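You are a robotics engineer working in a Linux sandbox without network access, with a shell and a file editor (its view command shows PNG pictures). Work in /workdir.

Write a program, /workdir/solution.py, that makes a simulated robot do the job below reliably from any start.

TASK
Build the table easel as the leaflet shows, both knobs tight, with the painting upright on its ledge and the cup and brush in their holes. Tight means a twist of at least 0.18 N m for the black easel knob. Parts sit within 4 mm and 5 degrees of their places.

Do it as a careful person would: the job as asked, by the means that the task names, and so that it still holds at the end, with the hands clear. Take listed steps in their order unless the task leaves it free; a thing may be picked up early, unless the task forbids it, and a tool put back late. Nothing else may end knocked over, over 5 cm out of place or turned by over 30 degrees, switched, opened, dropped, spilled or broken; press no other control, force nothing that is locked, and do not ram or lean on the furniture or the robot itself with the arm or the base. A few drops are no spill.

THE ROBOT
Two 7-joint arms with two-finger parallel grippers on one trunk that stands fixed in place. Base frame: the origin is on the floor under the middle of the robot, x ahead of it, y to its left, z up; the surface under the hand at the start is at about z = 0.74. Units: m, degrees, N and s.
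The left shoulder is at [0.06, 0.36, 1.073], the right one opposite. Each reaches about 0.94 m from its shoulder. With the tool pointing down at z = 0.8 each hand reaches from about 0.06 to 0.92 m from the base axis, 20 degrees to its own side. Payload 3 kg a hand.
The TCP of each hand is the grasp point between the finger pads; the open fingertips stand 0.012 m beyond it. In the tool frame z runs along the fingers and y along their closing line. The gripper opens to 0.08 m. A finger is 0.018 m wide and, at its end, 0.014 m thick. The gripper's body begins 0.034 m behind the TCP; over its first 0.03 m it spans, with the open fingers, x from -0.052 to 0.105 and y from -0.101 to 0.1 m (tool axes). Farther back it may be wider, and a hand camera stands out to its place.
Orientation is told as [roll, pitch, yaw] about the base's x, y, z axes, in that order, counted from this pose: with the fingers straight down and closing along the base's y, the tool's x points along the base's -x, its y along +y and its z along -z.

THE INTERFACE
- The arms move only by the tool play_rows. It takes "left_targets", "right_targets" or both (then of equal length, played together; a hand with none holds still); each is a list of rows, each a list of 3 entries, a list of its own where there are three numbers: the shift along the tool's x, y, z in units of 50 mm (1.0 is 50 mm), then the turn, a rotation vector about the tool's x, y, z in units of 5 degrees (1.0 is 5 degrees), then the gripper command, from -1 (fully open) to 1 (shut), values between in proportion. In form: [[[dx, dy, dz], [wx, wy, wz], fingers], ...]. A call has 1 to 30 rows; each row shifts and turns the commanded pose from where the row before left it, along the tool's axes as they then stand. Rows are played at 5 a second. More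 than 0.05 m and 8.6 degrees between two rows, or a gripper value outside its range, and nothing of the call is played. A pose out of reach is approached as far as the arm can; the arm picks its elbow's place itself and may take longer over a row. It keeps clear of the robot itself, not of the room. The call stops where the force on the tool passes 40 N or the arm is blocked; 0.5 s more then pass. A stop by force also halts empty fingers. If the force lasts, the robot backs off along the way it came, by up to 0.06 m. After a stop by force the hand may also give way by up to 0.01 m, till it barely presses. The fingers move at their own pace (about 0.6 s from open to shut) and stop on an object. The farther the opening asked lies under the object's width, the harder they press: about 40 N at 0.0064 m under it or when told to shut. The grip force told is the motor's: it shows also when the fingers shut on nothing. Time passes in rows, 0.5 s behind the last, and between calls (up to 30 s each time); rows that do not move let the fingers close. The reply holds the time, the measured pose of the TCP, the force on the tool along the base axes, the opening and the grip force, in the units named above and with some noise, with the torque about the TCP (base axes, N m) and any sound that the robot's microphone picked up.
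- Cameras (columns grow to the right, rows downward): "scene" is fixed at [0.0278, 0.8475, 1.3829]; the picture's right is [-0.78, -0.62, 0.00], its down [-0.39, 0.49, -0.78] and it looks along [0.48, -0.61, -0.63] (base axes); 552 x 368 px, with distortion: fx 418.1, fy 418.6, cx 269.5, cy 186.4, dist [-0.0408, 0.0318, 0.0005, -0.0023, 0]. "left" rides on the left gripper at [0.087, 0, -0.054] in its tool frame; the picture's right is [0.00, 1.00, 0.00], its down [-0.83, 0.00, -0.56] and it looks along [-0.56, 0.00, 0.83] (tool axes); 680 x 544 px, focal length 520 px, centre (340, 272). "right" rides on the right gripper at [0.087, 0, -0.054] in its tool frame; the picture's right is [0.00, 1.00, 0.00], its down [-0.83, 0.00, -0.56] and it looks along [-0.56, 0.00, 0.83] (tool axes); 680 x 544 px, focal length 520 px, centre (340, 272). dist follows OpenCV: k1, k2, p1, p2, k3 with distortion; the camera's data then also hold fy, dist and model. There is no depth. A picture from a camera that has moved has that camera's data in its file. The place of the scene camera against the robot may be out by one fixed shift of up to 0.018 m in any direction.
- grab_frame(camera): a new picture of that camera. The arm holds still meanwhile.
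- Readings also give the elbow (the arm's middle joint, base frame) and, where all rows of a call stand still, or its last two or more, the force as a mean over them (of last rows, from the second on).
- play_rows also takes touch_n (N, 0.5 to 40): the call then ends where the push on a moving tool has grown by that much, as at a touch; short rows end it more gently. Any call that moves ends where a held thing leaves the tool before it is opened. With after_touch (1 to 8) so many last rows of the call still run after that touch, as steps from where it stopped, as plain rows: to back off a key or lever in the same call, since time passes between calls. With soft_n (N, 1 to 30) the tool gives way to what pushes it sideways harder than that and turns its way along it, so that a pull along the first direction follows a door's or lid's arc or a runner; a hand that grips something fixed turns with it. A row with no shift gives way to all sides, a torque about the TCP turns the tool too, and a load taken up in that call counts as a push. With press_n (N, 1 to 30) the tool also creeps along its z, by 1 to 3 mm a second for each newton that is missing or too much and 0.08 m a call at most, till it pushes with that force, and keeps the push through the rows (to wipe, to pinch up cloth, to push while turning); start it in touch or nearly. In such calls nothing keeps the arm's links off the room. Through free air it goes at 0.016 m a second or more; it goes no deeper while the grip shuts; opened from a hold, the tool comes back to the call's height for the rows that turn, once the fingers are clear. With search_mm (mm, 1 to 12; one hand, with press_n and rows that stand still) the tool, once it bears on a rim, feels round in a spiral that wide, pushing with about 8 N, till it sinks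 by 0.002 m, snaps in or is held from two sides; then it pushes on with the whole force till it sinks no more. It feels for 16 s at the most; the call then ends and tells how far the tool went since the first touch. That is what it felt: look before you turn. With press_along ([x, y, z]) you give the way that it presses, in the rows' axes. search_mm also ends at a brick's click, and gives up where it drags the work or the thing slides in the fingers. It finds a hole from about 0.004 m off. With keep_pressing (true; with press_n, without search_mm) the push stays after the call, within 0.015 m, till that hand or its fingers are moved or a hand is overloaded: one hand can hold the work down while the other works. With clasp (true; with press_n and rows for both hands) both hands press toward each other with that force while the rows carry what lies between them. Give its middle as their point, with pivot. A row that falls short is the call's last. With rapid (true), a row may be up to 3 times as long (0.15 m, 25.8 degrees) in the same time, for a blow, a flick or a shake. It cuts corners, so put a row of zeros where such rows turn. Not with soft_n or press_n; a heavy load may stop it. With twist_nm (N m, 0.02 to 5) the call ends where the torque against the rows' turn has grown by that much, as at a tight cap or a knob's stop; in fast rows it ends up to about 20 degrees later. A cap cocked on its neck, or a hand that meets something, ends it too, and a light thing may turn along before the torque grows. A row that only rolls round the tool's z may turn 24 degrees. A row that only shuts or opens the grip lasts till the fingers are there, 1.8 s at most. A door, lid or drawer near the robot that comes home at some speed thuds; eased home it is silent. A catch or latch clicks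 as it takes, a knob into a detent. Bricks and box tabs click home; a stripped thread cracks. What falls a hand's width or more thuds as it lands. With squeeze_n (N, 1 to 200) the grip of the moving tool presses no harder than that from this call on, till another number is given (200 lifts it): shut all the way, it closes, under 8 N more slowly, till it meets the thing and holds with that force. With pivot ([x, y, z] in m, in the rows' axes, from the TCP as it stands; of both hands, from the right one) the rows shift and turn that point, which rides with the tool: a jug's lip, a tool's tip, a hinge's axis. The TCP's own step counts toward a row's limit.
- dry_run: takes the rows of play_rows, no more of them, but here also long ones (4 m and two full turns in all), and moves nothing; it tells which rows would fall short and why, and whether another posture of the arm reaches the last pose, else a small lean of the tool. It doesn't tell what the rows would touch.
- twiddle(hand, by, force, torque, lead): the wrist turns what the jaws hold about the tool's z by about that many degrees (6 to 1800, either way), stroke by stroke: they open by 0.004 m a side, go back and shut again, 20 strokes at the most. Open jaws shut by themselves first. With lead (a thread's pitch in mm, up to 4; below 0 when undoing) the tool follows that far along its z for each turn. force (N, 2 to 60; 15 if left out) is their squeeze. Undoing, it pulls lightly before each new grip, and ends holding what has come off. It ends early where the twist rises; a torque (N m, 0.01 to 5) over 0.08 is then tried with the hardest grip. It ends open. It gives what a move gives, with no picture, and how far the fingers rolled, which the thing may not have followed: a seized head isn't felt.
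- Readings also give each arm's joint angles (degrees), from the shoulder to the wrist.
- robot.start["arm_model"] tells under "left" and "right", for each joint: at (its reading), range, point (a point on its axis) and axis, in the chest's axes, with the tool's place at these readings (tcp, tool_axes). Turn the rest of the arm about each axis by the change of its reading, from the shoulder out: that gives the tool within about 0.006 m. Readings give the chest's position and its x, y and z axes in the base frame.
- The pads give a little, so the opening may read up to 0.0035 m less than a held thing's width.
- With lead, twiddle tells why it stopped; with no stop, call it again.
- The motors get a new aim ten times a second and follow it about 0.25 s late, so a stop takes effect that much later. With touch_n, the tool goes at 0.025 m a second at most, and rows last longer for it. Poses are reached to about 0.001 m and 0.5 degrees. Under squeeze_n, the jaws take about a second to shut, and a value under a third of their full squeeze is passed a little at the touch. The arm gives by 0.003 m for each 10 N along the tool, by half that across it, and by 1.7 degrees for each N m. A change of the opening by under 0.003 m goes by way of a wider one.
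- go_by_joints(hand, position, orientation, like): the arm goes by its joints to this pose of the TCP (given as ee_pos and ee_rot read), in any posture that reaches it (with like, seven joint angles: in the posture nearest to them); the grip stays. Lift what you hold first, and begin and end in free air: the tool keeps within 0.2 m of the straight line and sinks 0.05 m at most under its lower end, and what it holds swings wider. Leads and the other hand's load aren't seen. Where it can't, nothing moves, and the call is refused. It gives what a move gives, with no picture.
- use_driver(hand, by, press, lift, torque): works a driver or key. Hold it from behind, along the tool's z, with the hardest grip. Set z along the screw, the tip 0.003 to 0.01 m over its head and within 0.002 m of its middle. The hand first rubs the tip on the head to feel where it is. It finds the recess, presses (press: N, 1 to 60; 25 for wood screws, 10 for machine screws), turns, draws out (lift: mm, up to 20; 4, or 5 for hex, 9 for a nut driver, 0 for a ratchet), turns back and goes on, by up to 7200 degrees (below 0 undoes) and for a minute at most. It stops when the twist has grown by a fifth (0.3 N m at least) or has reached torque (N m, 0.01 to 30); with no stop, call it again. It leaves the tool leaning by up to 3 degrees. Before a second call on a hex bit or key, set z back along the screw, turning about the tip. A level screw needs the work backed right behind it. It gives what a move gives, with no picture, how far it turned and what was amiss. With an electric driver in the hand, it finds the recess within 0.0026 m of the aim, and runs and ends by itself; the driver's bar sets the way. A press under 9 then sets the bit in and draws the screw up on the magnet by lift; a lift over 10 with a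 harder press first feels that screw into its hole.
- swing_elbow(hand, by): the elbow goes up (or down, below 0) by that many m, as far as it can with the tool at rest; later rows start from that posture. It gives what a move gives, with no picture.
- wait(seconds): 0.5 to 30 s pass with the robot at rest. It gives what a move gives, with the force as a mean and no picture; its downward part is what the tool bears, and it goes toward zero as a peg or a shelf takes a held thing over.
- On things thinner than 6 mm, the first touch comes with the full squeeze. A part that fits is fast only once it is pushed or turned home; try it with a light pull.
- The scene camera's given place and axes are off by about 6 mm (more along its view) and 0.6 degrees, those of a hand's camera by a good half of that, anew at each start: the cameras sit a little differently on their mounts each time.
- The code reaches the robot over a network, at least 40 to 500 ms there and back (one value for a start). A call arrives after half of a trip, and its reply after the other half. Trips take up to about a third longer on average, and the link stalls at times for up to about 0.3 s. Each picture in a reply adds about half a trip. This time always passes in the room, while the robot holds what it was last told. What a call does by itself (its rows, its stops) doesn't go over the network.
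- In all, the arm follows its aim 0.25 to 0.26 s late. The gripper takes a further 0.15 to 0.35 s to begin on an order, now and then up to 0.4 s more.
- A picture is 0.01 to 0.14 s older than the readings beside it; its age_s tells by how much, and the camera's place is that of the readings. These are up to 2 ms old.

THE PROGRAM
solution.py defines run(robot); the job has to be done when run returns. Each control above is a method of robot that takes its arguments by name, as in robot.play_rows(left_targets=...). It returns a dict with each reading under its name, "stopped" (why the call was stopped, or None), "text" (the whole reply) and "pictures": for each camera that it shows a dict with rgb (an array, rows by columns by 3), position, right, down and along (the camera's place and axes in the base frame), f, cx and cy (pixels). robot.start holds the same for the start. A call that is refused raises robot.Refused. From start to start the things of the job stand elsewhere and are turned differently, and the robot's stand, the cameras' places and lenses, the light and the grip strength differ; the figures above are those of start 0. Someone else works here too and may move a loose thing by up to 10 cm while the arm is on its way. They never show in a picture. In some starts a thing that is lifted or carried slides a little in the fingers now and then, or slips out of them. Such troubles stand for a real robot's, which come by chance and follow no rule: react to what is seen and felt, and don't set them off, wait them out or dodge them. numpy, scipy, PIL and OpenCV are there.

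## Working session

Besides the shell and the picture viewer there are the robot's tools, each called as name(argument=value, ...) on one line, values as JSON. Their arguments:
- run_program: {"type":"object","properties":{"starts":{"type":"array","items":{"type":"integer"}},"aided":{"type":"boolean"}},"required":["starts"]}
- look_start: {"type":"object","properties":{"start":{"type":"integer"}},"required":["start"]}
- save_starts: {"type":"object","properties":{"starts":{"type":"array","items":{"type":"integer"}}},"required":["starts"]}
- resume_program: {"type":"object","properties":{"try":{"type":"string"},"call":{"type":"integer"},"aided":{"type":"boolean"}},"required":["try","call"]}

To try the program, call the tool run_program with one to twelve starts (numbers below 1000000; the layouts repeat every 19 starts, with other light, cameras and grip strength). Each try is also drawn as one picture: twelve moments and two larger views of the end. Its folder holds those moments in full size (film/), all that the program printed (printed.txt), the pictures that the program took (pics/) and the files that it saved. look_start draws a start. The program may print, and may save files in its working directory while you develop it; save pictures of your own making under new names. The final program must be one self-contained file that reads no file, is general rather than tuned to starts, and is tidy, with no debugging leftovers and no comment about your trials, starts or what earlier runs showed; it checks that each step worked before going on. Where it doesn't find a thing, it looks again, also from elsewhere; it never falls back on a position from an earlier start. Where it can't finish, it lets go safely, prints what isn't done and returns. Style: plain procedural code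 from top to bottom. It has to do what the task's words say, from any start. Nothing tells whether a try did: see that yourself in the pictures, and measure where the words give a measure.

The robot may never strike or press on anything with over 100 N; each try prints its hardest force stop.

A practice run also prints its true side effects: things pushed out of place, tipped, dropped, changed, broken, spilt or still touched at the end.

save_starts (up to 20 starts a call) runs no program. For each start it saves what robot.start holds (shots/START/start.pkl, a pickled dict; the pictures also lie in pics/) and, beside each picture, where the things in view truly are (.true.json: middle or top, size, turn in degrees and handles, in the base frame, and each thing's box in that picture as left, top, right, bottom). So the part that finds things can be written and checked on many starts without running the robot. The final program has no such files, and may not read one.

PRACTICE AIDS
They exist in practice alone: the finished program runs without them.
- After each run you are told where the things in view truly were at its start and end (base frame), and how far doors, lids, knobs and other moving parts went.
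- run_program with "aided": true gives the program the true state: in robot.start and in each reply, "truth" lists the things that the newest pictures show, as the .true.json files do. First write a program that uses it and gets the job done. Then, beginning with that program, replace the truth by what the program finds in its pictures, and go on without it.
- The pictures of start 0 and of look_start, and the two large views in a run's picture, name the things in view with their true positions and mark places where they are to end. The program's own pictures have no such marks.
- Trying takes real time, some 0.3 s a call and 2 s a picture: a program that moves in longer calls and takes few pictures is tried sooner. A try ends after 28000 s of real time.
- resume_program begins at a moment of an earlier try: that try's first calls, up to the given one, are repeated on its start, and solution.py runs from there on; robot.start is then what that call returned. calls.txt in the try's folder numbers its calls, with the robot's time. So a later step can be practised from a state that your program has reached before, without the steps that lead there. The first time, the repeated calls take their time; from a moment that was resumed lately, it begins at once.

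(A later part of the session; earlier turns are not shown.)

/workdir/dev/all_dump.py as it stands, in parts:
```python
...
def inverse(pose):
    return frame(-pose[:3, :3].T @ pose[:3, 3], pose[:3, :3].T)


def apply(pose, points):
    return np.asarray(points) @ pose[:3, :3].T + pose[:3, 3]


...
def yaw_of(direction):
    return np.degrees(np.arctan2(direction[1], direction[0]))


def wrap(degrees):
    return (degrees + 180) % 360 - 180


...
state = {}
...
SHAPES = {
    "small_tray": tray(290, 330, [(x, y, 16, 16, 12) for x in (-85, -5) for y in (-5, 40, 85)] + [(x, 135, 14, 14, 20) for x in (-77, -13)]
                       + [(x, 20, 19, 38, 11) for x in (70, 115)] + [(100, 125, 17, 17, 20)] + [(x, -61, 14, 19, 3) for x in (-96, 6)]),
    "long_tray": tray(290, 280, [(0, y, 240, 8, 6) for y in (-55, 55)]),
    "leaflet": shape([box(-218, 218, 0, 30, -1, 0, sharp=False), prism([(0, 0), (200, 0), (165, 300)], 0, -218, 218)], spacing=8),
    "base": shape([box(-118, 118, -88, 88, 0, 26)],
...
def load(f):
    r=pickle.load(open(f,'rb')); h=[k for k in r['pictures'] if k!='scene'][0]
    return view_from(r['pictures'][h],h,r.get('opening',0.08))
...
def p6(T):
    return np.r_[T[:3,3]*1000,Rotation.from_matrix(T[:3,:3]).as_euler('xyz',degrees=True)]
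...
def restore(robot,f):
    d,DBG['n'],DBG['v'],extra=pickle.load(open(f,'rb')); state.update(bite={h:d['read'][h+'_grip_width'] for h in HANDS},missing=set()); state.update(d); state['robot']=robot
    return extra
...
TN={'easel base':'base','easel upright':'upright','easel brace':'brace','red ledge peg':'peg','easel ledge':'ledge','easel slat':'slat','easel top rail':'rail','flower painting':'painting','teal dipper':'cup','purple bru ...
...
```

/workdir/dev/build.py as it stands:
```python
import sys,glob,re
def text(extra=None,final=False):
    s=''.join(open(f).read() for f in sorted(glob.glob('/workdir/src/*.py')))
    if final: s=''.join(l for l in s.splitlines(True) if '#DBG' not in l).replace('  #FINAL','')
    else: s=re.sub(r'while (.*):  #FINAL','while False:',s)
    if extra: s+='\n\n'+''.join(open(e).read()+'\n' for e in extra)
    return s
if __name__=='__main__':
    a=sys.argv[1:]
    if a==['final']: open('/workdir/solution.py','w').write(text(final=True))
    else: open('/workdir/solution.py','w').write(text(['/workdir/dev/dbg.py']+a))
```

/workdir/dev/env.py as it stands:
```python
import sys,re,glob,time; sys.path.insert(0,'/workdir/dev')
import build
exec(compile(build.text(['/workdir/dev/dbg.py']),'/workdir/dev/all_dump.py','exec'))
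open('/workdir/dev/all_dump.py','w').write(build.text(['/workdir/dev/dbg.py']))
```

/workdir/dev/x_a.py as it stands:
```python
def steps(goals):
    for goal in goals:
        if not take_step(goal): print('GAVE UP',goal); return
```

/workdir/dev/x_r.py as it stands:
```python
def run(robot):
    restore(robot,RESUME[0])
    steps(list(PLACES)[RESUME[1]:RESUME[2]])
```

```bash
cd /workdir; cat src/60_plan.py
```

```text
# ---------------------------------------------------------------- choosing how to hold a part

def grips(points, width, tilts, closing=Y, approach=-Z, cost=0.0):
    """Ways to hold a part: tool poses in its frame, tilted about the closing line, with the camera on either side."""
    found = []
    for point, tilt, side in itertools.product(points, tilts, (1, -1)):
        along = turn(closing, tilt) @ approach
        axes = np.column_stack([np.cross(side * closing, along), side * closing, along])
        found.append({"tool": frame_mm(*point, axes), "width": width * MM, "cost": cost})
    return found


def both_ways(*tilts):
    return sorted({sign * tilt for tilt in tilts for sign in (1, -1)})


GRIPS = {
    "upright": [grip for closing, width in ((Y, 24), (X, 20)) for sign in (1, -1) for z, tilts in ((178, (35, 42, 50, 60)), (105, (90,)))
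                for out in (0, 4, 8) for grip in grips([z * Z + sign * out * np.cross(closing, Z)], width, sign * np.array(tilts), closing, cost=out / 16)]
    + grips([(0, 0, 190)], 24, [0]) + grips([(0, 0, 190)], 20, [0], X),
    "brace": grips([(0, 14, 24), (0, 20, 19), (0, 26, 17)], 10, both_ways(0, 10, 20, 27, 34, 41, 48, 55, 62), X)
    + grips([(0, 33, 17)], 10, [-24, -29, -34], X, cost=0.2) + grips([(0, 40, 16.5)], 10, [-17, -21, -25], X, cost=0.6)
    + grips([(0, 46, 16)], 10, [-11, -15], X, cost=1.5),
    "peg": [grip for tilt, x, z in ((0, 8.7, -12), (10, 9.6, -14.2), (20, 10, -16.6), (28, 9.9, -18.7), (36, 9.5, -20.8), (45, 8.9, -23.1))
            for grip in grips([(x, 0, z)], 14, [tilt], approach=-X, cost=tilt / 60)],
    "ledge": grips([(0, -43, 26.5)], 6, [0], cost=1.5) + grips([(x, -12.5, 18) for x in both_ways(0, 6, 12, 18)], 67, both_ways(0, 15, 25, 32)),
    "slat": grips([(x, 0, z) for x in both_ways(0, 5, 10, 15) for z in (33, 39)], 6, both_ways(0, 12, 20, 26, 32))
    + [grip for sign in (1, -1) for grip in grips([(sign * x, 0, 36) for x in (50, 57, 64, 71)], 6, sign * np.array([13, 20, 28, 36]), cost=1.0)],
    "rail": grips([(x, 0, 15) for x in both_ways(0, 20)], 28, both_ways(0, 15)) + grips([(0, 0, 18)], 28, [0], cost=1.0)
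    + [grip for sign in (1, -1) for grip in grips([(sign * x, 0, 15.5) for x in (15, 40, 62)], 28, sign * np.array([15, 30, 45]), cost=0.6)],
    "knob": grips([(0, 0, 15)], 27, [0]) + grips([(0, 0, 18)], 27, [0], cost=0.7) + grips([(0, 0, 17)], 27, both_ways(15, 25, 35, 42, 50, 57), cost=1.0),
    "painting": grips([(0, 0, 152), (0, 0, 153.5)], 4, [0]) + grips([(0, 0, 154)], 4, both_ways(15), cost=0.3) + grips([(0, 0, 155)], 4, both_ways(28), cost=0.6),
    "brush": grips([(0, 0, 124)], 8, both_ways(0, 12)) + grips([(0, 0, 100)], 8, both_ways(45, 55), cost=0.5),
    "cup": grips([(0, 0, z) for z in (27, 32)], 40, both_ways(0, 10, 20, 30, 40)),
}
RELAY_COST = 2.0
SPINS = {"slat": 2, "rail": 2, "peg": 48, "knob": 24, "brush": 24, "cup": 24}


def usable_grips(kind):
    """The grips at which the part itself leaves the palm free."""
    skin = SHAPES[kind]["skin"]
    return [grip for grip in GRIPS[kind] if min(depth_in(piece, apply(inverse(grip["tool"]), skin)).min() for piece in PALM) > 3 * MM]


def tilt_cost(poses):
    tilt = np.degrees(np.arccos(np.clip(-poses[..., 2, 2], -1, 1)))
    return np.where(tilt < 80, (tilt / 50) ** 2, np.inf)


def room_cost(room):
    return np.where(room > 0.5 * MM, 3 * (1 - np.minimum(room, 0.012) / 0.012) ** 2, np.inf)


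def spins_of(kind, pose):
    """The poses that are the same for a symmetric part."""
    count = SPINS.get(kind, 1)
    return np.array([pose @ frame(rotation=turn(Z, 360 * k / count)) for k in range(count)])


def stations(kind, pose, choices, bodies, out, gapes, length=0.04, drop=0.0):
    """For each hand and grip, the cheapest way to hold a part that is at a pose and to leave along out.

    Gives rows of (cost, tool pose, opening, height above the pose at which the hand has to stop).
    """
    spins = spins_of(kind, pose)
    levels = np.r_[np.arange(0, drop + MM, 0.006), np.arange(drop + 0.02, length + 0.021, 0.03)]
    stops = np.count_nonzero(levels < drop + MM)
    best = {hand: [(np.inf, None, 0, 0)] * len(choices) for hand in HANDS}
    owners, tools, costs = [], [], []
    for index, grip in enumerate(choices):
        poses = spins @ grip["tool"]
        poses = poses[np.isfinite(tilt_cost(poses))]
        if len(poses):
            path = np.repeat(poses[:, None], len(levels), 1)
            path[..., :3, 3] += levels[:, None] * out
            flat = path.reshape(-1, 4, 4)
            widths = [min(grip["width"] + gape, 0.08) for gape in gapes]
            palm = room_cost(palm_room(flat, bodies))
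            cost = np.array([palm + room_cost(4 * finger_room(flat, width, bodies, 0.003)) + 0.4 * k for k, width in enumerate(widths)])
            cost = np.maximum.accumulate(cost.reshape(len(widths), len(poses), -1)[..., ::-1], axis=2)[..., ::-1][..., :stops]
            cost = cost + tilt_cost(poses)[:, None] + 60 * levels[:stops] + (levels[:stops] > 0)
            for k in np.nonzero(np.isfinite(cost.min((0, 2))))[0]:
                gape, stop = np.unravel_index(cost[:, k].argmin(), cost[:, k].shape)
                owners.append((index, poses[k], widths[gape], levels[stop]))
                tools.append([path[k, stop], *[shifted(path[k, -1], rise * Z) for rise in (0, 0.09)]])
                costs.append(cost[gape, k, stop])
    for hand in HANDS if owners else ():
        total = costs + room_cost(arm_room(hand, np.vstack(tools), bodies, spine_parked(other(hand))).reshape(-1, 3).min(1))
        for cost, (index, *how) in zip(total, owners):
            if cost < best[hand][index][0]:
                best[hand][index] = (cost, *how)
    return best


def levelled(pose):
    """A part's attitude with its most nearly vertical axis set straight."""
    axis = pose[:3, np.abs(pose[2, :3]).argmax()]
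    return align(axis * np.sign(axis[2]), Z) @ pose[:3, :3]


def set_level(name, pose):
    middle = SHAPES[kind_of(name)]["middle"]
    return frame(apply(pose, middle), levelled(pose)) @ frame(-middle)


def ground_heights(name, aside):
    """A map of the heights on which a part could rest; endless where it may not. Aside means well away from the base."""
    heights = np.where(state["top"] > 0, state["table"], np.inf)
    base = state["poses"]["base"]
    for kind, pose in parts_now([name]):
        for piece in SHAPES[kind]["solids"]:
            corners = apply(pose, piece["corners"])
            covered = outline_mask(to_cells(corners), heights.shape) > 0
            heights[covered] = np.maximum(heights[covered], corners[:, 2].max() if kind == "base" or "tray" in kind else np.inf)
    for x, y, radius in HOLES:
        heights[outline_mask(to_cells(apply(base, np.column_stack([circle(radius, 12) + (x, y), np.zeros(12)]) * MM)), heights.shape) > 0] -= 0.01
    if aside:
        heights[outline_mask(to_cells(apply(base, box(-215, 215, -185, 185, 0, 1)["corners"])), heights.shape) > 0] = np.inf
    return heights


def resting_spots(name, attitude, aside=False):
    """Poses in which a part can be set down for a new grip: on the base, on a tray or on the table."""
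    model = SHAPES[kind_of(name)]
    foot = frame(-attitude @ model["middle"] * (1, 1, 0) - (model["corners"] @ attitude[2]).min() * Z, attitude)
    axes = pivot_of(kind_of(name), foot)[:3, :3]
    skin = apply(foot, model["skin"]) @ axes
    sole = skin[skin[:, 2] < 0.5 * MM]
    half = np.maximum(np.abs(sole[:, :2]).max(0), 3 * MM)
    span = [np.linspace(-reach, reach, int(reach / 0.002) + 2) for reach in np.abs(skin[:, :2]).max(0) + 0.008]
    patch = np.array(list(itertools.product(*span, [0])))
    quarters = [(patch[:, :2] * signs > 0.4 * half).all(1) & (np.abs(patch[:, :2]) <= half + 2 * MM).all(1)
                for signs in itertools.product((-1, 1), repeat=2)]
    grid = np.array([(x, y, 0) for x in np.arange(0.32, 0.78, 0.02) for y in np.arange(-0.35, 0.65, 0.02)])
    heights, bodies = ground_heights(name, aside), bodies_of(parts_now([name]))
    yaws = [0] if SPINS.get(kind_of(name), 1) > 2 and abs(attitude[2, 2]) > 0.9 else range(0, 360, 30)
    levels = []
    for yaw in yaws:
        cells = np.round(to_cells(grid[:, None] + patch @ (turn(Z, yaw) @ axes).T)).astype(int)
        under = heights[cells[..., 1], cells[..., 0]]
        touching = under >= under.max(1, keepdims=True) - 0.5 * MM
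        steady = np.all([touching[:, quarter].any(1) for quarter in quarters], axis=0) if half[0] > 0.09 else touching.all(1)
        levels.append(np.where(steady, under.max(1), np.inf))
    levels = np.array(levels).T
    merit = distances(bodies, grid + (state["table"] + 0.13) * Z, 0.12) + 0.04 * np.isfinite(levels).mean(1)
    merit -= 0.2 * np.linalg.norm(grid[:, :2] - (0.45, state["poses"]["base"][1, 3] - 0.05), axis=1)
    chosen, spots = [], []
    for index in np.argsort(-merit):
        if len(spots) < 60 and np.isfinite(levels[index]).any() and all(np.linalg.norm(grid[index] - grid[k]) > 0.07 for k in chosen):
            chosen.append(index)
            spots += [frame(grid[index] + level * Z, turn(Z, yaw)) @ foot for yaw, level in zip(yaws, levels[index]) if np.isfinite(level)]
    return spots


def end_stations(goal, choices, base=None, parts=None):
    """The stations at a part's place, as things stand or with the base at another pose among other parts."""
    if base is None:
        base, parts = state["poses"]["base"], parts_now([name for name, _ in state["held"].values()])
    place = PLACES[goal]
    return stations(kind_of(goal), base @ place["pose"], choices, bodies_of(parts), -base[:3, :3] @ place["way"], [0.012, 0.007],
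                    place["entry"] + 0.02 * (kind_of(goal) == "ledge"), place["drop"])


def grip_now(hand):
    return {"tool": inverse(state["held"][hand][1]), "width": state["bite"][hand] + 0.5 * MM, "cost": 0.0}


def costs_of(found):
    return np.array([[row[0] for row in found[hand]] for hand in HANDS])


def relays(name, attitude, choices, starts, end_costs, breadth, aside=False):
    """Ways to set a part down in an attitude, for a new grip, as options of plan."""
    kind, bodies, extra = kind_of(name), bodies_of(parts_now([name])), np.array([grip["cost"] for grip in choices])
    start_costs = costs_of(starts) + extra
    standing = tilt_cost(spins_of(kind, frame(rotation=attitude))[:, None] @ np.array([grip["tool"] for grip in choices])).min(0)
    picks = [[k for costs in both + standing for k in np.argsort(costs)[:breadth] if np.isfinite(costs[k])] for both in (start_costs, end_costs)]
    some, options = sorted(set(picks[0] + picks[1])), []
    for spot in resting_spots(name, attitude, aside) if picks[0] else []:
        middle = stations(kind, spot, [choices[k] for k in some], bodies, Z, [0.024])
        there = costs_of(middle)
        onward = min((there + end_costs[:, some]).min(), (there.min(0) + end_costs[:, some].min(0)).min() + 3 * RELAY_COST,
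                     25 - 5 * attitude[2, 2] - np.isfinite(there).mean())
        total = start_costs[:, some] + there
        side, k = np.unravel_index(total.argmin(), total.shape)
        hand = HANDS[side]
        options.append((RELAY_COST + total.min() + onward, name, hand, choices[some[k]], starts[hand][some[k]], middle[hand][k], spot))
        if options[-1][0] < RELAY_COST + start_costs.min() + end_costs.min() + 1.5:
            break
    return options


def start_stations(name, choices, pose=None, parts=None):
    pose, parts = state["poses"][name] if pose is None else pose, parts or parts_now([name])
    return stations(kind_of(name), pose, choices, bodies_of(parts), Z, [0.024, 0.012])


def plan_aside(names):
    """Like plan, for a part that is only to be laid out of the way."""
    name, choices = names[0], usable_grips(kind_of(names[0]))
    options = relays(name, levelled(state["poses"][name]), choices, start_stations(name, choices), np.zeros((2, len(choices))), 8, True)
    return min(options + [(np.inf, name, HANDS[0], None, None, None, None)], key=lambda option: option[0])


def plan(names, goal):
    """Chooses which of the parts to take, with which hand and grip, and whether to set it down on the way.

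    Gives the cost, the part, the hand, the grip, the stations at both ends, and the spot to set it down or None.
    """
    kind, choices = kind_of(goal), usable_grips(kind_of(goal))
    ends = end_stations(goal, choices)
    end_costs = costs_of(ends) + [grip["cost"] if kind != "knob" or grip["tool"][2, 2] < -0.99 else np.inf for grip in choices]
    starts = {name: start_stations(name, choices) for name in names}
    DBG["ends"], DBG["starts"], DBG["choices"] = ends, starts, choices  #DBG
    options = []
    for name in names:
        total = costs_of(starts[name]) + end_costs
        side, k = np.unravel_index(total.argmin(), total.shape)
        options.append((total.min(), name, HANDS[side], choices[k], starts[name][HANDS[side]][k], ends[HANDS[side]][k], None))
    if not any(np.isfinite(costs_of(found)).any() for found in starts.values()):
        starts = {name: start_stations(name, choices, set_level(name, state["poses"][name])) for name in names}
    name = min(names, key=lambda name: costs_of(starts[name]).min())
    attitudes = [levelled(state["poses"][name])] * 2 + [lying["rotation"] for lying in RESTS[kind][:1]] + FALLEN[kind]
    for round_number, attitude in enumerate(attitudes if kind not in ("brush", "painting") else []):
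        fair = 8 if round_number else RELAY_COST + 0.5 + end_costs.min() + costs_of(starts[name]).min()
        if np.isfinite(end_costs).any() and min(option[0] for option in options) > fair:
            options += relays(name, attitude, choices, starts[name], end_costs, 20 if round_number else 5)
    return min(options, key=lambda option: option[0])



def small_things():
    return [name for name in state["poses"] if kind_of(name) in ("knob", "cup") and name not in state["missing"]]


def built_before(kind, base):
    """The easel on a base, as it stands when the first part of a kind is due."""
    due = itertools.takewhile(lambda goal: kind_of(goal) != kind, PLACES)
    return [("base", base)] + [(kind_of(goal), base @ PLACES[goal]["pose"]) for goal in due]


def crowded(name):
    """Whether the growing easel would make a part much harder to reach than it is now."""
    kind = kind_of(name)
    choices, easel = usable_grips(kind), built_before(kind, state["poses"]["base"])
    left = [part for part in parts_now([name]) if part[0] not in dict(easel)]
    later = costs_of(start_stations(name, choices, parts=left + easel)).min()
    return later > 2.4 and later > costs_of(start_stations(name, choices)).min() + 1


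def awkwardness(base):
    """How awkward the steps close to the table, the braces and the pegs, would be with the base at a pose."""
    parts, total = parts_now(["base"] + small_things()) + built_before("brace", base), 0.0
    for goal in list(PLACES)[2:6]:
        choices = usable_grips(kind_of(goal))
        cost = (costs_of(end_stations(goal, choices, base, parts)) + [grip["cost"] for grip in choices]).min()
        total += np.clip(cost - 2.5, 0, 10)
        print("%.1f" % cost, end=" ") if DBG.get("verbose") else 0  #DBG
    return total


def pushes():
    """Straight pushes through the base's middle with both fingers on one edge.

    Gives the hand, its pose at the edge, the shift, and the small things that have to make way.
    """
    base, bodies = state["poses"]["base"], bodies_of(parts_now(["base"] + small_things()))
    skin, inland = apply(base, SHAPES["base"]["skin"]), cv2.erode(state["top"], np.ones((9, 9), np.uint8))
    near = np.minimum(distances(bodies, skin, 0.01, False) - MM, 0.007)
    for (side, half), skew in itertools.product(zip((0, 90, 180, 270), (0.118, 0.088) * 2), (0, 10, -10, 19, -19)):
        way, length = base[:3, :3] @ turn(Z, side + skew) @ X, 0.0
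        while length < 0.084:
            cells = np.round(to_cells(apply(shifted(base, length * way), SHAPES["base"]["corners"] * 0.8))).astype(int)
            if (distances(bodies, skin + (length + 0.005) * way, 0.01, False) < near).any() or not inland[cells[:, 1], cells[:, 0]].all():
                break
            length += 0.005
        edge = base[:3, 3] - way * (half + 0.009) / np.cos(np.radians(skew)) + 0.026 * Z
        for reach in sorted({min(length, 0.03), min(length, 0.045), min(length, 0.065), length}) if length > 0.014 else ():
            options = []
            for hand, spin in itertools.product(HANDS, (0, 180)):
                start = posed(edge, yaw_of(base[:3, 0]) + side + spin)
                poses = np.array([shifted(start, way * along + Z * rise) for along in (-0.008, reach / 2, reach) for rise in (0, 0.06)])
                room = np.min([finger_room(poses, 0.08, bodies) + 4 * MM, palm_room(poses, bodies), arm_room(hand, poses, bodies, spine_parked(other(hand)))])
                options.append((room, hand, start))
            room, hand, start = max(options, key=lambda option: option[0])
            swept = np.vstack([points + share * reach * way for points in (skin, apply(shifted(start, -0.008 * way), finger_points(0.08))) for share in (0, 0.5, 1)])
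            if room > 6 * MM:
                yield hand, start, reach * way, [name for name in small_things() if distances(bodies_of(parts_named([name])), swept, 0.01, False).min() < 5 * MM]


def best_push():
    """The push that makes the most room round the base for the least effort, or None if none is needed."""
    base, tall = state["poses"]["base"], bodies_of(parts_now(["base"]))
    behind = apply(base, np.array([(x, 130, 130) for x in (-150, 150)]) * MM)
    effort = lambda push: 20 * max(0, np.linalg.norm(push[2]) - 0.045) + 0.7 * len(push[3])
    least, best = awkwardness(base) - 1.2, None
    options = pushes() if least > 0 else []
    for push in sorted(options, key=lambda push: effort(push) - 30 * distances(tall, behind + push[2], 0.1).sum())[:25]:
        cost = effort(push) + (awkwardness(shifted(base, push[2])) if effort(push) < least else 0)
        if cost < least:
            least, best = cost - 0.3, push
    return best
```

```bash
cd /workdir; cat src/35_room.py; cat dev/dbg.py; cat dev/r.sh; ls runs | tail -15
```

```text
# ---------------------------------------------------------------- keeping clear

def kind_of(name):
    return name.split()[0]


def parts_now(without=()):
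    """(kind, pose) of every known thing, also of those in a hand; a missing one counts where it was last seen."""
    held = {name: tool(hand) @ grip for hand, (name, grip) in state["held"].items()}
    return [(kind_of(name), pose) for name, pose in {**state["poses"], **held}.items() if name not in without]


def bodies_of(parts):
    return [(pose, SHAPES[kind]["solids"]) for kind, pose in parts]


def hand_bodies(pose, width):
    return [(pose, PALM)] + [(pose @ finger, FINGER) for finger in finger_poses(width)]


def arm_bodies(hand):
    points = arm_chain(hand, joints(hand)[None])[0][0]
    links = [(frame(points[a], align(Z, unit(points[b] - points[a]))), LINK) for a, b in ((1, 3), (3, 4))]
    return links + hand_bodies(tool(hand), opening(hand))


def spine_now(hand):
    return spine_points(arm_chain(hand, joints(hand)[None])[0], tool(hand)[None])[0]


def spine_parked(hand):
    return spine_points(postures(hand, parked(hand)[None])[0], parked(hand)[None])[0]


def other(hand):
    return HANDS[1 - HANDS.index(hand)]


def distances(bodies, points, limit, table=True):
    """How far each point is from the table and the (pose, pieces) bodies, up to limit."""
    flat = points.reshape(-1, 3)
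    columns = np.ascontiguousarray(flat.T)
    nearest = np.minimum(columns[2] - state["table"] * table, limit)
    for pose, pieces in bodies:
        corners = apply(pose, np.vstack([piece["corners"] for piece in pieces]))
        low, high = corners.min(0) - limit, corners.max(0) + limit
        near = np.nonzero(columns[2] < high[2])[0]
        for axis in (1, 0, 2):
            values = columns[axis, near]
            near = near[(values > low[axis]) & (values < high[axis])]
        if len(near):
            local = apply(inverse(pose), flat[near]).T
            for piece in pieces:
                sides = piece["planes"][:, :3] @ local + piece["planes"][:, 3:]
                away = sides.max(0)
                if len(sides) == 6:
                    away = np.minimum(away, 0) + np.sqrt((np.maximum(sides, 0) ** 2).sum(0))
                nearest[near] = np.minimum(nearest[near], away)
    return nearest.reshape(points.shape[:-1])


def carried(poses, points):
    return points @ poses[:, :3, :3].transpose(0, 2, 1) + poses[:, None, :3, 3]


def finger_points(width):
    return np.vstack([apply(finger, FINGER_SKIN) for finger in finger_poses(width)])


def finger_room(poses, width, bodies, limit=0.012):
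    return distances(bodies, carried(poses, finger_points(width)), limit).min(1)


def palm_room(poses, bodies, limit=0.012):
    return distances(bodies, carried(poses, PALM_SKIN), limit + 4 * MM).min(1) - 4 * MM


def arm_room(hand, poses, bodies, mate, limit=0.012, passing=False):
    """Spare room of the arm's links at each tool pose, from bodies, from the other arm's spine and from the joints' limits.

    Less is asked for in passing than where the hand has to work.
    """
    reserve, slack = (3, 0.02) if passing else (28, 0)
    points, spare, _ = postures(hand, poses)
    spine = spine_points(points, poses)
    room = distances(bodies, spine[:, 5:17], limit + LINK_RADIUS).min(1) - LINK_RADIUS
    apart = (np.linalg.norm(spine[:, 5:, None] - mate, axis=-1) - ARM_SPACING).min((1, 2)) + slack
    return np.min([room, 0.014 * (spare / reserve - 1 / 7), apart / 3], axis=0)


def room_along(hand, poses, limit=0.012, loaded=True):
    """Spare room of the whole arm and its load at each pose of a path."""
    poses = np.array(poses)
    load = state["held"].get(hand)
    bodies = bodies_of(parts_now(load[:1] if load else ()))
    mate = arm_bodies(other(hand))
    room = np.min([finger_room(poses, opening(hand), bodies, limit), palm_room(poses, bodies, limit),
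                   distances(mate, carried(poses, PALM_SKIN[::3]), limit + 0.02, False).min(1) - 0.02,
                   arm_room(hand, poses, bodies, spine_now(other(hand)), limit, True)], axis=0)
    if load and loaded:
        skin = apply(load[1], SHAPES[kind_of(load[0])]["skin"])
        room = np.minimum(room, distances(bodies + mate, carried(poses, skin), limit).min(1))
    return room
import pickle
import warnings; warnings.simplefilter("ignore")
np.set_printoptions(precision=2,suppress=True,linewidth=200)
def load(f):
    r=pickle.load(open(f,'rb')); h=[k for k in r['pictures'] if k!='scene'][0]
    return view_from(r['pictures'][h],h,r.get('opening',0.08))
def use_start(i):
    import types
    d=pickle.load(open('/workdir/shots/%d/start.pkl'%(i%19),'rb'))
    start_up(types.SimpleNamespace(start=d))
    return d
def draw(view,parts,others=(),z=2,crop=False,pad=25,size=None,fingers=False):
    im=view['rgb'][...,::-1].astype(np.uint8)
    px=project(view,visible_edges(view,parts,others)[0])[0] if parts else np.zeros((0,2))
    x0=y0=0
    if crop and len(px):
        c=(px.min(0)+px.max(0))/2; s=int((px.max(0)-px.min(0)).max()+2*pad); s=min(s,680)
        x0,y0=int(c[0]-s/2),int(c[1]-s/2)
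        im=cv2.warpAffine(im,np.float32([[1,0,-x0],[0,1,-y0]]),(s,s)); z=(size or 480)/s
    im=cv2.resize(im,None,fx=z,fy=z,interpolation=cv2.INTER_CUBIC)
    for p in px: cv2.circle(im,tuple(int(round(v*16)) for v in ((p-(x0,y0)+0.5)*z-0.5)),14,(255,255,0),-1,cv2.LINE_AA,4)
    if fingers:
        for pose,pieces,g in view['screens'][:2]+view['screens'][4:]:
            for pc in pieces:
                for a,b in pc['edges']:
                    q=(project(view,apply(pose,[a,b]))[0]-(x0,y0)+0.5)*z
                    cv2.line(im,tuple(q[0].astype(int).tolist()),tuple(q[1].astype(int).tolist()),(255,0,255),1)
    if crop: im=cv2.resize(im,(size or 480,size or 480))
    return np.ascontiguousarray(im[::-1,::-1])
def sheet(ims,cols,out):
    ims=list(ims)
    while len(ims)%cols: ims.append(ims[0]*0)
    cv2.imwrite(out,np.vstack([np.hstack(ims[i:i+cols]) for i in range(0,len(ims),cols)]))
def p6(T):
    return np.r_[T[:3,3]*1000,Rotation.from_matrix(T[:3,:3]).as_euler('xyz',degrees=True)]
import ctypes,builtins
cv2.setNumThreads(1)
    for _f in ('scipy_openblas_set_num_threads64_','scipy_openblas_set_num_threads','openblas_set_num_threads'):
        try: getattr(ctypes.CDLL(_l),_f)(1)
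        except Exception: pass
def quiet():
    def pr(*a,**k):
        if 'file' in k: return builtins.print(*a,**k)
        with open('dev.txt','a') as f: builtins.print(*a,**k,file=f)
        if a and str(a[0]).startswith(('Not done','The easel','Stopped','GAVE')): builtins.print(*a,**k)
    globals()['print']=pr
import time; DBG={'n':0,'v':0,'t0':time.time()}
def note_call(name,arguments,reply):
    DBG['n']+=1
    r=state['read']
    with open('log.txt','a') as f:
        a={k:(len(v) if k.endswith('targets') else v) for k,v in arguments.items()}
        f.write('%d %s %s -> %s\n'%(DBG['n'],name,a,reply.get('stopped')))
        for h in HANDS:
            if h+'_targets' in arguments or arguments.get('hand')==h:
                f.write('    %s %s F%s T%s w%.1f g%.0f q%s\n'%(h,np.array(r[h+'_ee_pos'])*1000,r[h+'_ee_rot'],r[h+'_wrist_force'],r[h+'_wrist_torque'],r[h+'_grip_width']*1000,r[h+'_gripper_force'],r[h+'_joint angles']) if 0 else '    %s %s %s F%s T%s w%.1f g%.0f q%s\n'%(h,np.array(r[h+'_ee_pos'])*1000,r[h+'_ee_rot'],r[h+'_wrist_force'],r[h+'_wrist_torque'],r[h+'_grip_width']*1000,r[h+'_gripper_force'],r[h+'_joint angles']))
    with open('texts.txt','a') as f: f.write('## %d\n%s\n'%(DBG['n'],reply.get('text')))
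def keep_view(view):
    DBG['v']+=1; view['id']=DBG['v']
    d={k:v for k,v in view.items() if k not in('rgb','tone')}; d['rgb']=view['rgb'].astype(np.uint8); d['bracket']=state['bracket']; d['mount']=dict(state['mount']); d['call']=DBG['n']
    d['poses']=dict(state['poses']); d['held']=dict(state['held']); d['read']={k:v for k,v in state['read'].items() if k not in ('pictures','text','arm_model','truth')}
    pickle.dump(d,open('v%03d.pkl'%DBG['v'],'wb'))
def loadv(f,mount=False):
    d=pickle.load(open(f,'rb')); d['tone']=(1000*cv2.GaussianBlur(np.sqrt(d['rgb']+np.float32(10)),(0,0),0.7)).astype(np.uint16); state['bracket']=d['bracket']
    if mount: state['mount']=dict(d['mount'])
    d.setdefault('size',(680,544)); d.setdefault('screens',[(d['tool']@p,FINGER,1.5*MM) for p in finger_poses(d['opening'])])
    return d
def truth_of(i):
    import json
    th={}
    for c in ['scene','left','right']:
        for t in json.load(open(f'/workdir/shots/{i%19}/pics/000_{c}.true.json'))['things']: th[(t['name'],tuple(t['centre']))]=t
    names={'easel base':'base','easel upright':'upright','easel brace':'brace','red ledge peg':'peg','easel ledge':'ledge','easel slat':'slat','easel top rail':'rail','flower painting':'painting','teal dipper':'cup','purple brush':'brush','black easel knob':'knob'}
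    return [(names[t['name']],np.array(t['centre']),t['yaw'],t['tilt']) for t in th.values()]
def note_fit(views):
    for v in views:
        im=draw(v,parts_now(),z=1.5); cv2.imwrite('f%03d.jpg'%v['id'],im)
        pickle.dump({'given':v['given'],'poses':dict(state['poses']),'held':dict(state['held']),'parts':parts_now()},open('f%03d.pkl'%v['id'],'wb'))
def checkpoint(label,**extra):
    d={k:v for k,v in state.items() if k not in('robot',)}; d['read']={k:v for k,v in d['read'].items() if k!='pictures'}
    pickle.dump((d,DBG['n'],DBG['v'],extra),open('c%04d.pkl'%DBG['n'],'wb')); import time
    print('== call %d %s t=%.0f cpu=%.0f real=%.0f rss=%d'%(DBG['n'],label,state['read']['clock'],time.process_time(),time.time()-DBG['t0'],__import__('resource').getrusage(0).ru_maxrss//1000))
def restore(robot,f):
    d,DBG['n'],DBG['v'],extra=pickle.load(open(f,'rb')); state.update(bite={h:d['read'][h+'_grip_width'] for h in HANDS},missing=set()); state.update(d); state['robot']=robot
    return extra
def status(tag,hand):
    r=state['read']; rel=inverse(state['poses']['base'])
    print('   ',tag,p6(rel@tool(hand)@state['held'][hand][1]) if hand in state['held'] else '','F',rel[:3,:3]@r[hand+'_wrist_force'],'T',rel[:3,:3]@r[hand+'_wrist_torque'],'w%.1f'%(opening(hand)/MM),'STOP' if r.get('stopped') else '',*[l for l in r['text'].split('\n') if 'sound' in l or 'hear' in l or 'search' in l])
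TN={'easel base':'base','easel upright':'upright','easel brace':'brace','red ledge peg':'peg','easel ledge':'ledge','easel slat':'slat','easel top rail':'rail','flower painting':'painting','teal dipper':'cup','purple brush':'brush','black easel knob':'knob'}
def true_state(goal):
    tr=state['read'].get('truth')
    if not tr: return
    tr=tr['things'] if isinstance(tr,dict) else tr
    b=[t for t in tr if t['name']=='easel base']
    B=frame(np.array(b[0]['centre'])-0.013*Z,turn(Z,b[0]['yaw'])) if b else state['poses']['base']
    want=apply(PLACES[goal]['pose'],SHAPES[kind_of(goal)]['middle'])
    c=[(np.linalg.norm(apply(inverse(B),t['centre'])-want),k) for k,t in enumerate(tr) if TN.get(t['name'])==kind_of(goal)]
    if c: t=tr[min(c)[1]]; print('    TRUE',goal,(apply(inverse(B),t['centre'])-want)*1000,'yaw',wrap(t['yaw']-yaw_of(B[:3,0])),'tilt',t['tilt'],'base err',p6(inverse(B)@state['poses']['base'])[[0,1,5]])
def note_dry(hand,reply):
    DBG['n']+=1
    with open('log.txt','a') as f: f.write('%d dry %s %s\n'%(DBG['n'],hand,reply['text']))
    if 'short' in reply['text']: print('    DRY',DBG['n'],reply['text'][:170])
def tz(kind):
    tr=state['read'].get('truth') or []; tr=tr['things'] if isinstance(tr,dict) else tr
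    return [(t['centre'],t['yaw'],t['tilt']) for t in tr if TN.get(t['name'])==kind]
def dev_skip(goal,skipped):
    print('GAVE UP',goal); skipped.append(goal); DBG['troubles']=[]
    for hand in list(state['held']): set_aside(hand)
    back_off()
#!/bin/bash
# r.sh RUN CALL first last
cd /workdir; printf "RESUME=('/workdir/runs/%s/c%04d.pkl',%s,%s)\n" $1 $2 $3 $4 > dev/x_res.py; python3 dev/build.py dev/x_a.py dev/x_res.py ${5:-dev/x_r.py}
041_start8
042_start0
043_start17
044_start19
044_start22
044_start23
044_start24
044_start25
044_start28
044_start29
044_start30
044_start31
044_start33
044_start34
044_start37
```

```bash
cd /workdir/dev; grep -n "slat high" ../runs/044_start29/dev.txt | head -3; awk '/done slat high/{f=1} f' ../runs/044_start29/dev.txt | cut -c1-150 | head -42; echo; awk '/done slat high/{f=1} f' ../runs/044_start34/dev.txt | cut -c1-150 | head -36
```

```text
290:== call 742 relay slat high t=1270 cpu=116 real=1283 rss=247
315:    TRUE slat high [3.6 0.8 0.5] yaw -1.0 tilt 0 base err [ 1.06  0.79 -0.39]
317:== call 800 done slat high t=1366 cpu=126 real=1390 rss=247
== call 800 done slat high t=1366 cpu=126 real=1390 rss=247
    view 113 48 doubt 0.63
    view 114 47 doubt 0.20
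    look_at rail 0.82 [ 0.12  0.77  0.14 -1.58 -0.16 -0.08]
  plan 0.1 rail left [-20.   0.  15. 180.   0. 180.]  drop 0
    last look 0.97 [ 0.07 -0.02 -0.5 ]
    pick rail width 27.0 [ 0.3   0.22  0.45 -0.09 -0.05  0.26] dz 0.6 2.75
    view 116 17 doubt 1.67
    RESYNC right 0.005104115588126096 0.17466858693370246
    view 117 16 doubt 0.73
    view 118 15 doubt 0.53
    anchor 116 0.77 0.92 [ 0.36  0.44 -0.04] [-0.35 -2.04 -0.98  0.68  0.08 -0.58]
    anchor 117 0.77 0.76 [ 0.36  0.44 -0.04] [-0.79  1.31 -0.96  0.06  0.15  0.15]
    anchor 118 0.77 0.92 [ 0.36  0.44 -0.04] [ 0.13 -1.2  -1.02  0.53  0.11 -0.02]
    refit upright left 0.99 [-1.26 -1.25 -0.   -0.06 -0.59 -0.  ]
    refit upright right 0.76 [ 1.22 -1.14  0.   -0.39  0.23  1.24]
    load rail 0.87 [ 4.11 -0.27 -0.23 -0.27 -0.63 -0.72] [0.2  0.19 0.09 0.21 0.05 0.1 ]
    hop [0. 0.] [ -3.27  22.05 226.43   0.36  -2.41   0.25] F [ 0.09 -0.11  0.8 ] T [-0.03  0.05  0.02] w27.0 STOP
    hop [0.  1.2] [ -4.64  22.43 226.13   0.36  -2.41   0.25] F [-0.27  0.52 -0.7 ] T [-0.01  0.06 -0.02] w27.0 STOP
    hop [ 0.  -1.2] [ -3.98  20.29 226.13   0.36  -2.41   0.25] F [-0.16 -0.99 -0.7 ] T [-0.03  0.01  0.04] w27.0 STOP
    hop [1.04 0.6 ] [ -2.42  21.19 226.13   0.36  -2.41   0.25] F [0.13 0.49 0.1 ] T [-0.02  0.01 -0.01] w27.0 STOP
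    hop [-1.04 -0.6 ] [ -3.89  20.48 226.2    0.36  -2.31   0.25] F [-1.28  0.28 -0.1 ] T [-0.02  0.08 -0.01] w27.0 STOP
    hop [ 1.04 -0.6 ] [ -2.95  20.63 225.93   0.36  -2.41   0.25] F [-0.52 -0.27  0.1 ] T [-0.01  0.05 -0.01] w27.0 STOP
    hop [-1.04  0.6 ] [ -4.44  22.42 226.03   0.36  -2.41   0.25] F [ 0.28 -0.42 -0.5 ] T [-0.01  0.05 -0.01] w27.0 STOP
    hop [2.2 0. ] [ -2.04  22.47 225.83   0.36  -2.41   0.25] F [-0.29  0.12 -0.2 ] T [ 0.01  0.07 -0.01] w27.0 STOP
    hop [-2.2  0. ] [ -5.32  21.17 226.13   0.36  -2.41   0.25] F [ 0.31  0.08 -0.1 ] T [-0.    0.09  0.04] w27.0 STOP
    hop [1.1  1.91] [ -3.1   23.14 225.63   0.36  -2.41   0.25] F [ 0.39 -0.12  0.3 ] T [-0.01  0.03 -0.  ] w27.0 STOP
    hop [-1.1  -1.91] [ -4.94  19.35 226.03   0.36  -2.41   0.25] F [-0.71 -0.06  0.4 ] T [ 0.03  0.06 -0.04] w27.0 STOP
    hop [-1.1   1.91] [ -4.66  23.74 225.93   0.36  -2.41   0.25] F [ 0.22  0.29 -0.1 ] T [-0.02  0.02 -0.03] w27.0 STOP
    hop [ 1.1  -1.91] [ -1.84  19.55 225.9    0.36  -2.31   0.25] F [-0.57  0.44  0.5 ] T [0.01 0.07 0.01] w27.0 STOP
rail placed: the rail does not go in
== call 912 trouble t=1496 cpu=129 real=1526 rss=247
    view 119 17 doubt 1.66
    view 120 16 doubt 0.58
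    view 121 15 doubt 0.50
    anchor 119 0.79 0.92 [ 0.51 -1.04 -0.17] [ 0.12 -1.02 -0.19  0.48  0.13 -0.24]
    anchor 120 0.79 0.90 [ 0.51 -1.04 -0.17] [-0.2   0.31 -0.81  0.39  0.14  0.23]
    anchor 121 0.79 0.89 [ 0.51 -1.04 -0.17] [ 1.06 -1.71  0.33  0.8   0.59 -0.83]
    refit upright left 0.98 [-1.1  -1.53 -0.   -0.17 -0.74  0.27]
    refit upright right 0.98 [ 1.37 -1.19  0.   -0.45  0.18  1.22]
    load rail 0.94 [-2.73 -0.05  0.61 -0.66  0.24  0.34] [0.14 0.17 0.09 0.2  0.06 0.1 ]
    hop [0. 0.] [ -3.    21.44 225.76   0.04  -2.27   0.18] F [ 0.4  -0.02 -0.5 ] T [0.02 0.04 0.03] w27.0 STOP

== call 710 done slat high t=1316 cpu=142 real=1327 rss=273
    view 108 18 doubt 0.66
    view 109 17 doubt 0.19
    look_at rail 0.91 [ 2.19  1.28 -3.23  0.06 -0.61 -0.15]
  plan 3.1 rail left [ 62.    0.   15.5 180.   30.    0. ]  drop 0
    last look 0.85 [-3.73 -1.28  1.56]
    pick rail width 27.4 [ 0.37  0.44  0.42 -0.28  0.03  0.2 ] dz 2.0 2.75
    view 111 37 doubt 1.17
    view 112 36 doubt 0.41
    view 113 35 doubt 0.33
    anchor 111 0.78 0.82 [-0.28 -0.17  0.2 ] [ 0.24 -2.51 -0.02  0.97 -0.04  0.26]
    anchor 112 0.78 0.88 [-0.28 -0.17  0.2 ] [-0.06 -1.37 -0.4   0.61  0.06 -0.02]
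    anchor 113 0.78 0.84 [-0.28 -0.17  0.2 ] [-0.02 -1.36  0.65  0.48  0.01  0.02]
    refit upright left 0.98 [-0.35 -0.05  0.01 -0.04 -0.41 -1.18]
    refit upright right 0.81 [-0.05 -0.14  0.   -0.01  0.57  0.53]
    load rail 0.88 [ 3.43 -0.5  -0.19  0.29 -1.2  -0.46] [0.13 0.12 0.15 0.29 0.07 0.16]
    hop [0. 0.] [  -1.85   22.06  225.19    0.44    2.33 -179.95] F [ 0.32 -0.44 -0.1 ] T [0.01 0.05 0.03] w27.4 STOP
    hop [0.  1.2] [  -1.29   23.54  225.19    0.44    2.33 -179.95] F [ 0.41  0.41 -0.4 ] T [ 0.02  0.07 -0.01] w27.4 STOP
    hop [ 0.  -1.2] [  -1.56   21.72  225.29    0.44    2.33 -179.95] F [ 0.32 -0.44 -0.9 ] T [-0.01  0.04 -0.  ] w27.4 STOP
    hop [1.04 0.6 ] [  -1.29   23.12  225.09    0.44    2.33 -179.95] F [-0.2  -0.05  0.6 ] T [-0.01  0.08 -0.01] w27.4 STOP
    hop [-1.04 -0.6 ] [  -2.64   22.05  221.2     0.44    2.43 -179.95] F [ 0.34 -0.12 -0.7 ] T [-0.    0.01  0.02] w27.4 
    drawn [   7.77   21.98  220.61    0.44    2.33 -179.95] F [-1.6  -0.19 -0.8 ] T [0.01 0.04 0.01] w27.4 STOP
    hop [0. 0.] [  5.81  22.17 213.71  -0.25   2.44 179.93] F [-0.36 -0.19 -1.1 ] T [-0.01  0.06 -0.01] w27.4 
    slide [   0.43   22.29  208.41    0.24    0.03 -179.96] F [ 0.61  0.05 -1.1 ] T [ 0.02  0.   -0.02] w27.4 
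    home [   0.74   21.92  203.92    0.24    0.43 -179.96] F [-0.1  -0.44  0.  ] T [-0.04 -0.01 -0.02] w27.4 STOP
    view 114 118 doubt 0.69
    anchor 114 0.83 0.82 [ 0.42 -0.26 -0.16] [-0.51  0.18  0.75  0.12 -0.22  0.1 ]
    TRUE rail placed [-0.23 -0.41 -0.  ] yaw -180.0 tilt 0 base err [ 0.71 -0.59 -0.17]
    seat 4.1 mm 1.2 deg 0.97 0.97 [-1.3  -2.15 -3.56 -0.27  1.07 -0.57]
== call 798 done rail placed t=1448 cpu=147 real=1461 rss=273
    view 115 44 doubt 0.82
    view 116 43 doubt 0.72
    look_at knob 2 0.70 [ 0.44  0.29 -1.87 12.51  4.05 -0.11]
  plan 3.3 knob 2 right [  0.   0.  15. 180.   0.   0.] relay drop 0
    last look 0.80 [1.85 2.58 1.74]
    pick knob 2 width 26.0 [ 0.29  0.18  0.08 -0.22 -0.26 -0.21] dz 0.4 3.0
```

```bash
cd /workdir/dev; export OMP_NUM_THREADS=1 OPENBLAS_NUM_THREADS=1; ls ../runs/044_start29/c*.pkl | tail -5; cat > t_r29.py <<'E'
from env import *
import glob,sys
run='/workdir/runs/044_start29/'
for c,v in ((912,118),):
  for cf in sorted(glob.glob(run+'c*.pkl'))[-4:]:
    restore(None,cf); v=DBG['v']
    tr=state['read']['truth']; tr=tr['things'] if isinstance(tr,dict) else tr
    try: f=pickle.load(open(run+'f%03d.pkl'%v,'rb'))
    except Exception as e: print(cf,e); continue
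    B=f['poses']['base']
    print(cf,v)
    for t in tr:
        if TN.get(t['name']) in('rail','upright','base'): print('  true',t['name'],apply(inverse(B),t['centre'])*1000,wrap(t['yaw']-yaw_of(B[:3,0])),t['tilt'],t.get('size'))
    for k,p in f['parts']:
        if k in('rail','upright'): print('  est',k,apply(inverse(B)@p,SHAPES[k]['middle'])*1000,p6(inverse(B)@p)[3:])
E
python3 t_r29.py
```

```text
../runs/044_start29/c0742.pkl
../runs/044_start29/c0800.pkl
../runs/044_start29/c0912.pkl
../runs/044_start29/c1017.pkl
../runs/044_start29/c1118.pkl
/workdir/runs/044_start29/c0800.pkl 112
  true easel base [-1.08 -0.79 13.01] 0.3947704461063495 0 [0.236, 0.176, 0.026]
  true easel upright [-87.03  20.64 114.9 ] 0.3947704461063495 0 [0.02, 0.024, 0.217]
  true easel upright [ 85.38  21.8  115.13] -179.60522955389365 1 [0.02, 0.024, 0.217]
  true easel top rail [  0.92 221.52   6.03] 24.39477044610635 0 [0.208, 0.028, 0.012]
  est rail [ -0.02 222.27   5.98] [   0.8    -0.01 -155.77]
  est upright [-87.5   20.6  114.49] [-0.07 -0.78  0.61]
  est upright [ 83.38  22.47 114.5 ] [  -0.33    0.18 -178.95]
/workdir/runs/044_start29/c0912.pkl 118
  true easel base [-0.66 -1.18 13.01] 0.4361012109996807 0 [0.236, 0.176, 0.026]
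  true easel upright [-87.64  20.24 114.9 ] 0.4361012109996807 1 [0.02, 0.024, 0.217]
  true easel upright [ 85.77  21.47 115.13] -179.5638987890003 1 [0.02, 0.024, 0.217]
  true easel top rail [  1.33  19.69 239.02] -0.5638987890003193 2 [0.208, 0.028, 0.012]
  est upright [-87.37  20.85 114.49] [-0.06 -0.59 -0.  ]
  est upright [ 83.35  22.38 114.5 ] [  -0.39    0.23 -178.76]
  est rail [ -7.41  19.78 242.21] [ 0.18 -0.9   1.26]
/workdir/runs/044_start29/c1017.pkl 121
  true easel base [-1.73 -1.63 13.01] 0.6011486555904639 0 [0.236, 0.176, 0.026]
  true easel upright [-88.77  19.54 114.89] 0.6011486555904639 1 [0.02, 0.024, 0.217]
  true easel upright [ 83.64  21.32 115.14] -179.39885134440954 1 [0.02, 0.024, 0.217]
  true easel top rail [ -0.81  19.29 239.02] -0.39885134440953607 2 [0.208, 0.028, 0.012]
  est upright [-87.5   20.79 114.49] [-0.17 -0.74  0.27]
  est upright [ 83.3   22.34 114.5 ] [  -0.45    0.18 -178.78]
  est rail [ -2.16  19.52 239.86] [0.75 0.22 0.07]
/workdir/runs/044_start29/c1118.pkl 124
  true easel base [-1.86 -1.55 13.01] 0.5487332033952725 0 [0.236, 0.176, 0.026]
  true easel upright [-89.9   19.76 114.87] 0.5487332033952725 2 [0.02, 0.024, 0.217]
  true easel upright [ 82.51  21.38 115.15] -179.45126679660473 0 [0.02, 0.024, 0.217]
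  true easel top rail [ -3.01  18.48 239.01] -0.45126679660472746 2 [0.208, 0.028, 0.012]
  est upright [-87.86  20.69 114.48] [-0.14 -0.94  0.18]
  est upright [ 83.37  22.46 114.5 ] [  -0.5     0.23 -179.49]
  est rail [ -2.92  20.31 241.25] [0.49 0.07 0.03]
```

```bash
cd /workdir/dev; cat tj.py; python3 tj.py 044_start29 3 0.6 116 117 118
```

```text
import sys,cv2,numpy as np
d,cols,scale=sys.argv[1],int(sys.argv[2]),float(sys.argv[3]); ims=[]
for n in sys.argv[4:]:
    im=cv2.imread('/workdir/runs/%s/f%03d.jpg'%(d,int(n))); im=cv2.resize(im,None,fx=scale,fy=scale,interpolation=cv2.INTER_AREA); cv2.putText(im,n,(3,16),0,0.6,(0,255,255),1); ims.append(im)
while len(ims)%cols: ims.append(ims[0]*0)
cv2.imwrite('/workdir/dev/a.png',np.vstack([np.hstack(ims[i:i+cols]) for i in range(0,len(ims),cols)]))
```

View /workdir/dev/a.png

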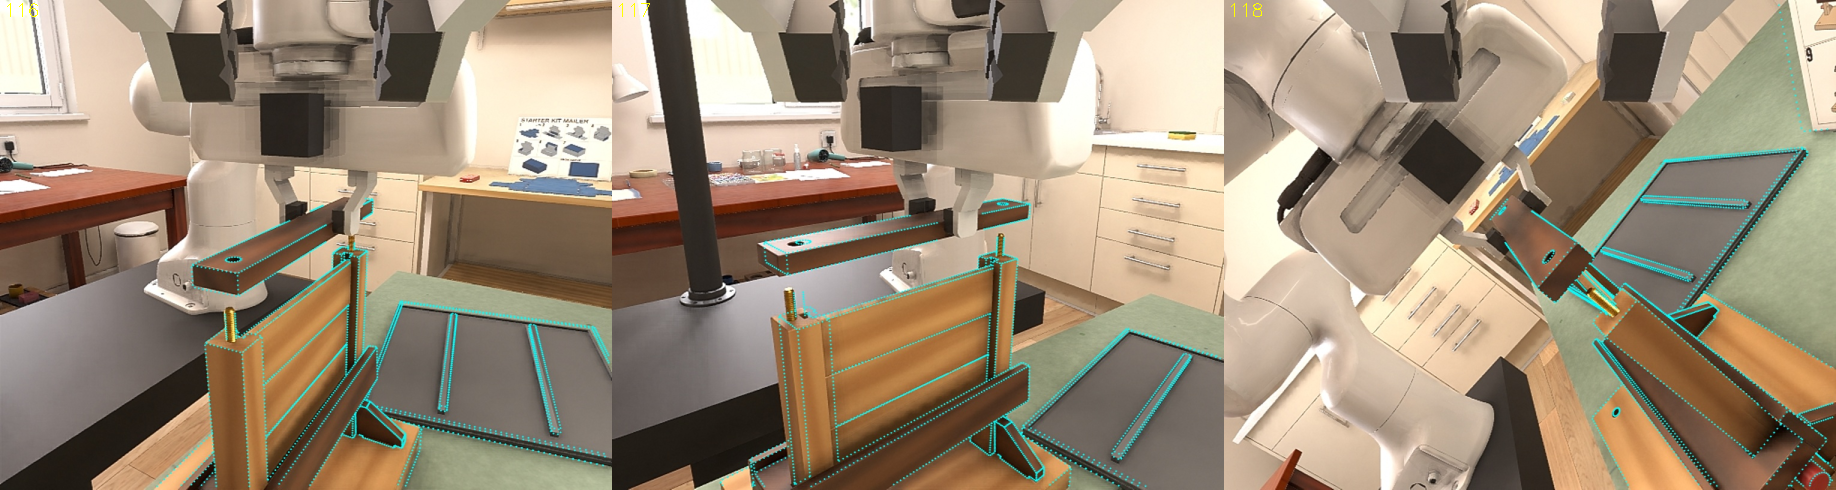

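```bash
cd /workdir; grep -A4 "^## 830$" runs/044_start29/texts.txt | cut -c1-600; grep -n "grab_frame" runs/044_start29/log.txt | sed -n 116,118p; ls runs/044_start29 | grep -v "^[vfc][0-9]" ; ls runs/044_start29/pics | tail -5; du -sh runs; df -h /workdir | tail -1
```

```text
## 830
clock: 1409.8
left_ee_pos: [0.4115, 0.0508, 0.9823]
left_ee_rot: [0.1, -1.7, -86.8]
left_wrist_force: [0.0, 0.0, -0.7]
1367:821 grab_frame {'camera': 'right'} -> None
1371:824 grab_frame {'camera': 'right'} -> None
1375:827 grab_frame {'camera': 'right'} -> None
calls.txt
dev.txt
film
film.png
log.txt
pics
printed.txt
solution.py
survey.txt
texts.txt
978_right.png
981_right.json
981_right.png
984_right.json
984_right.png
6.3G	runs
/dev/vda        252G  7.9G   74G  10% /
```

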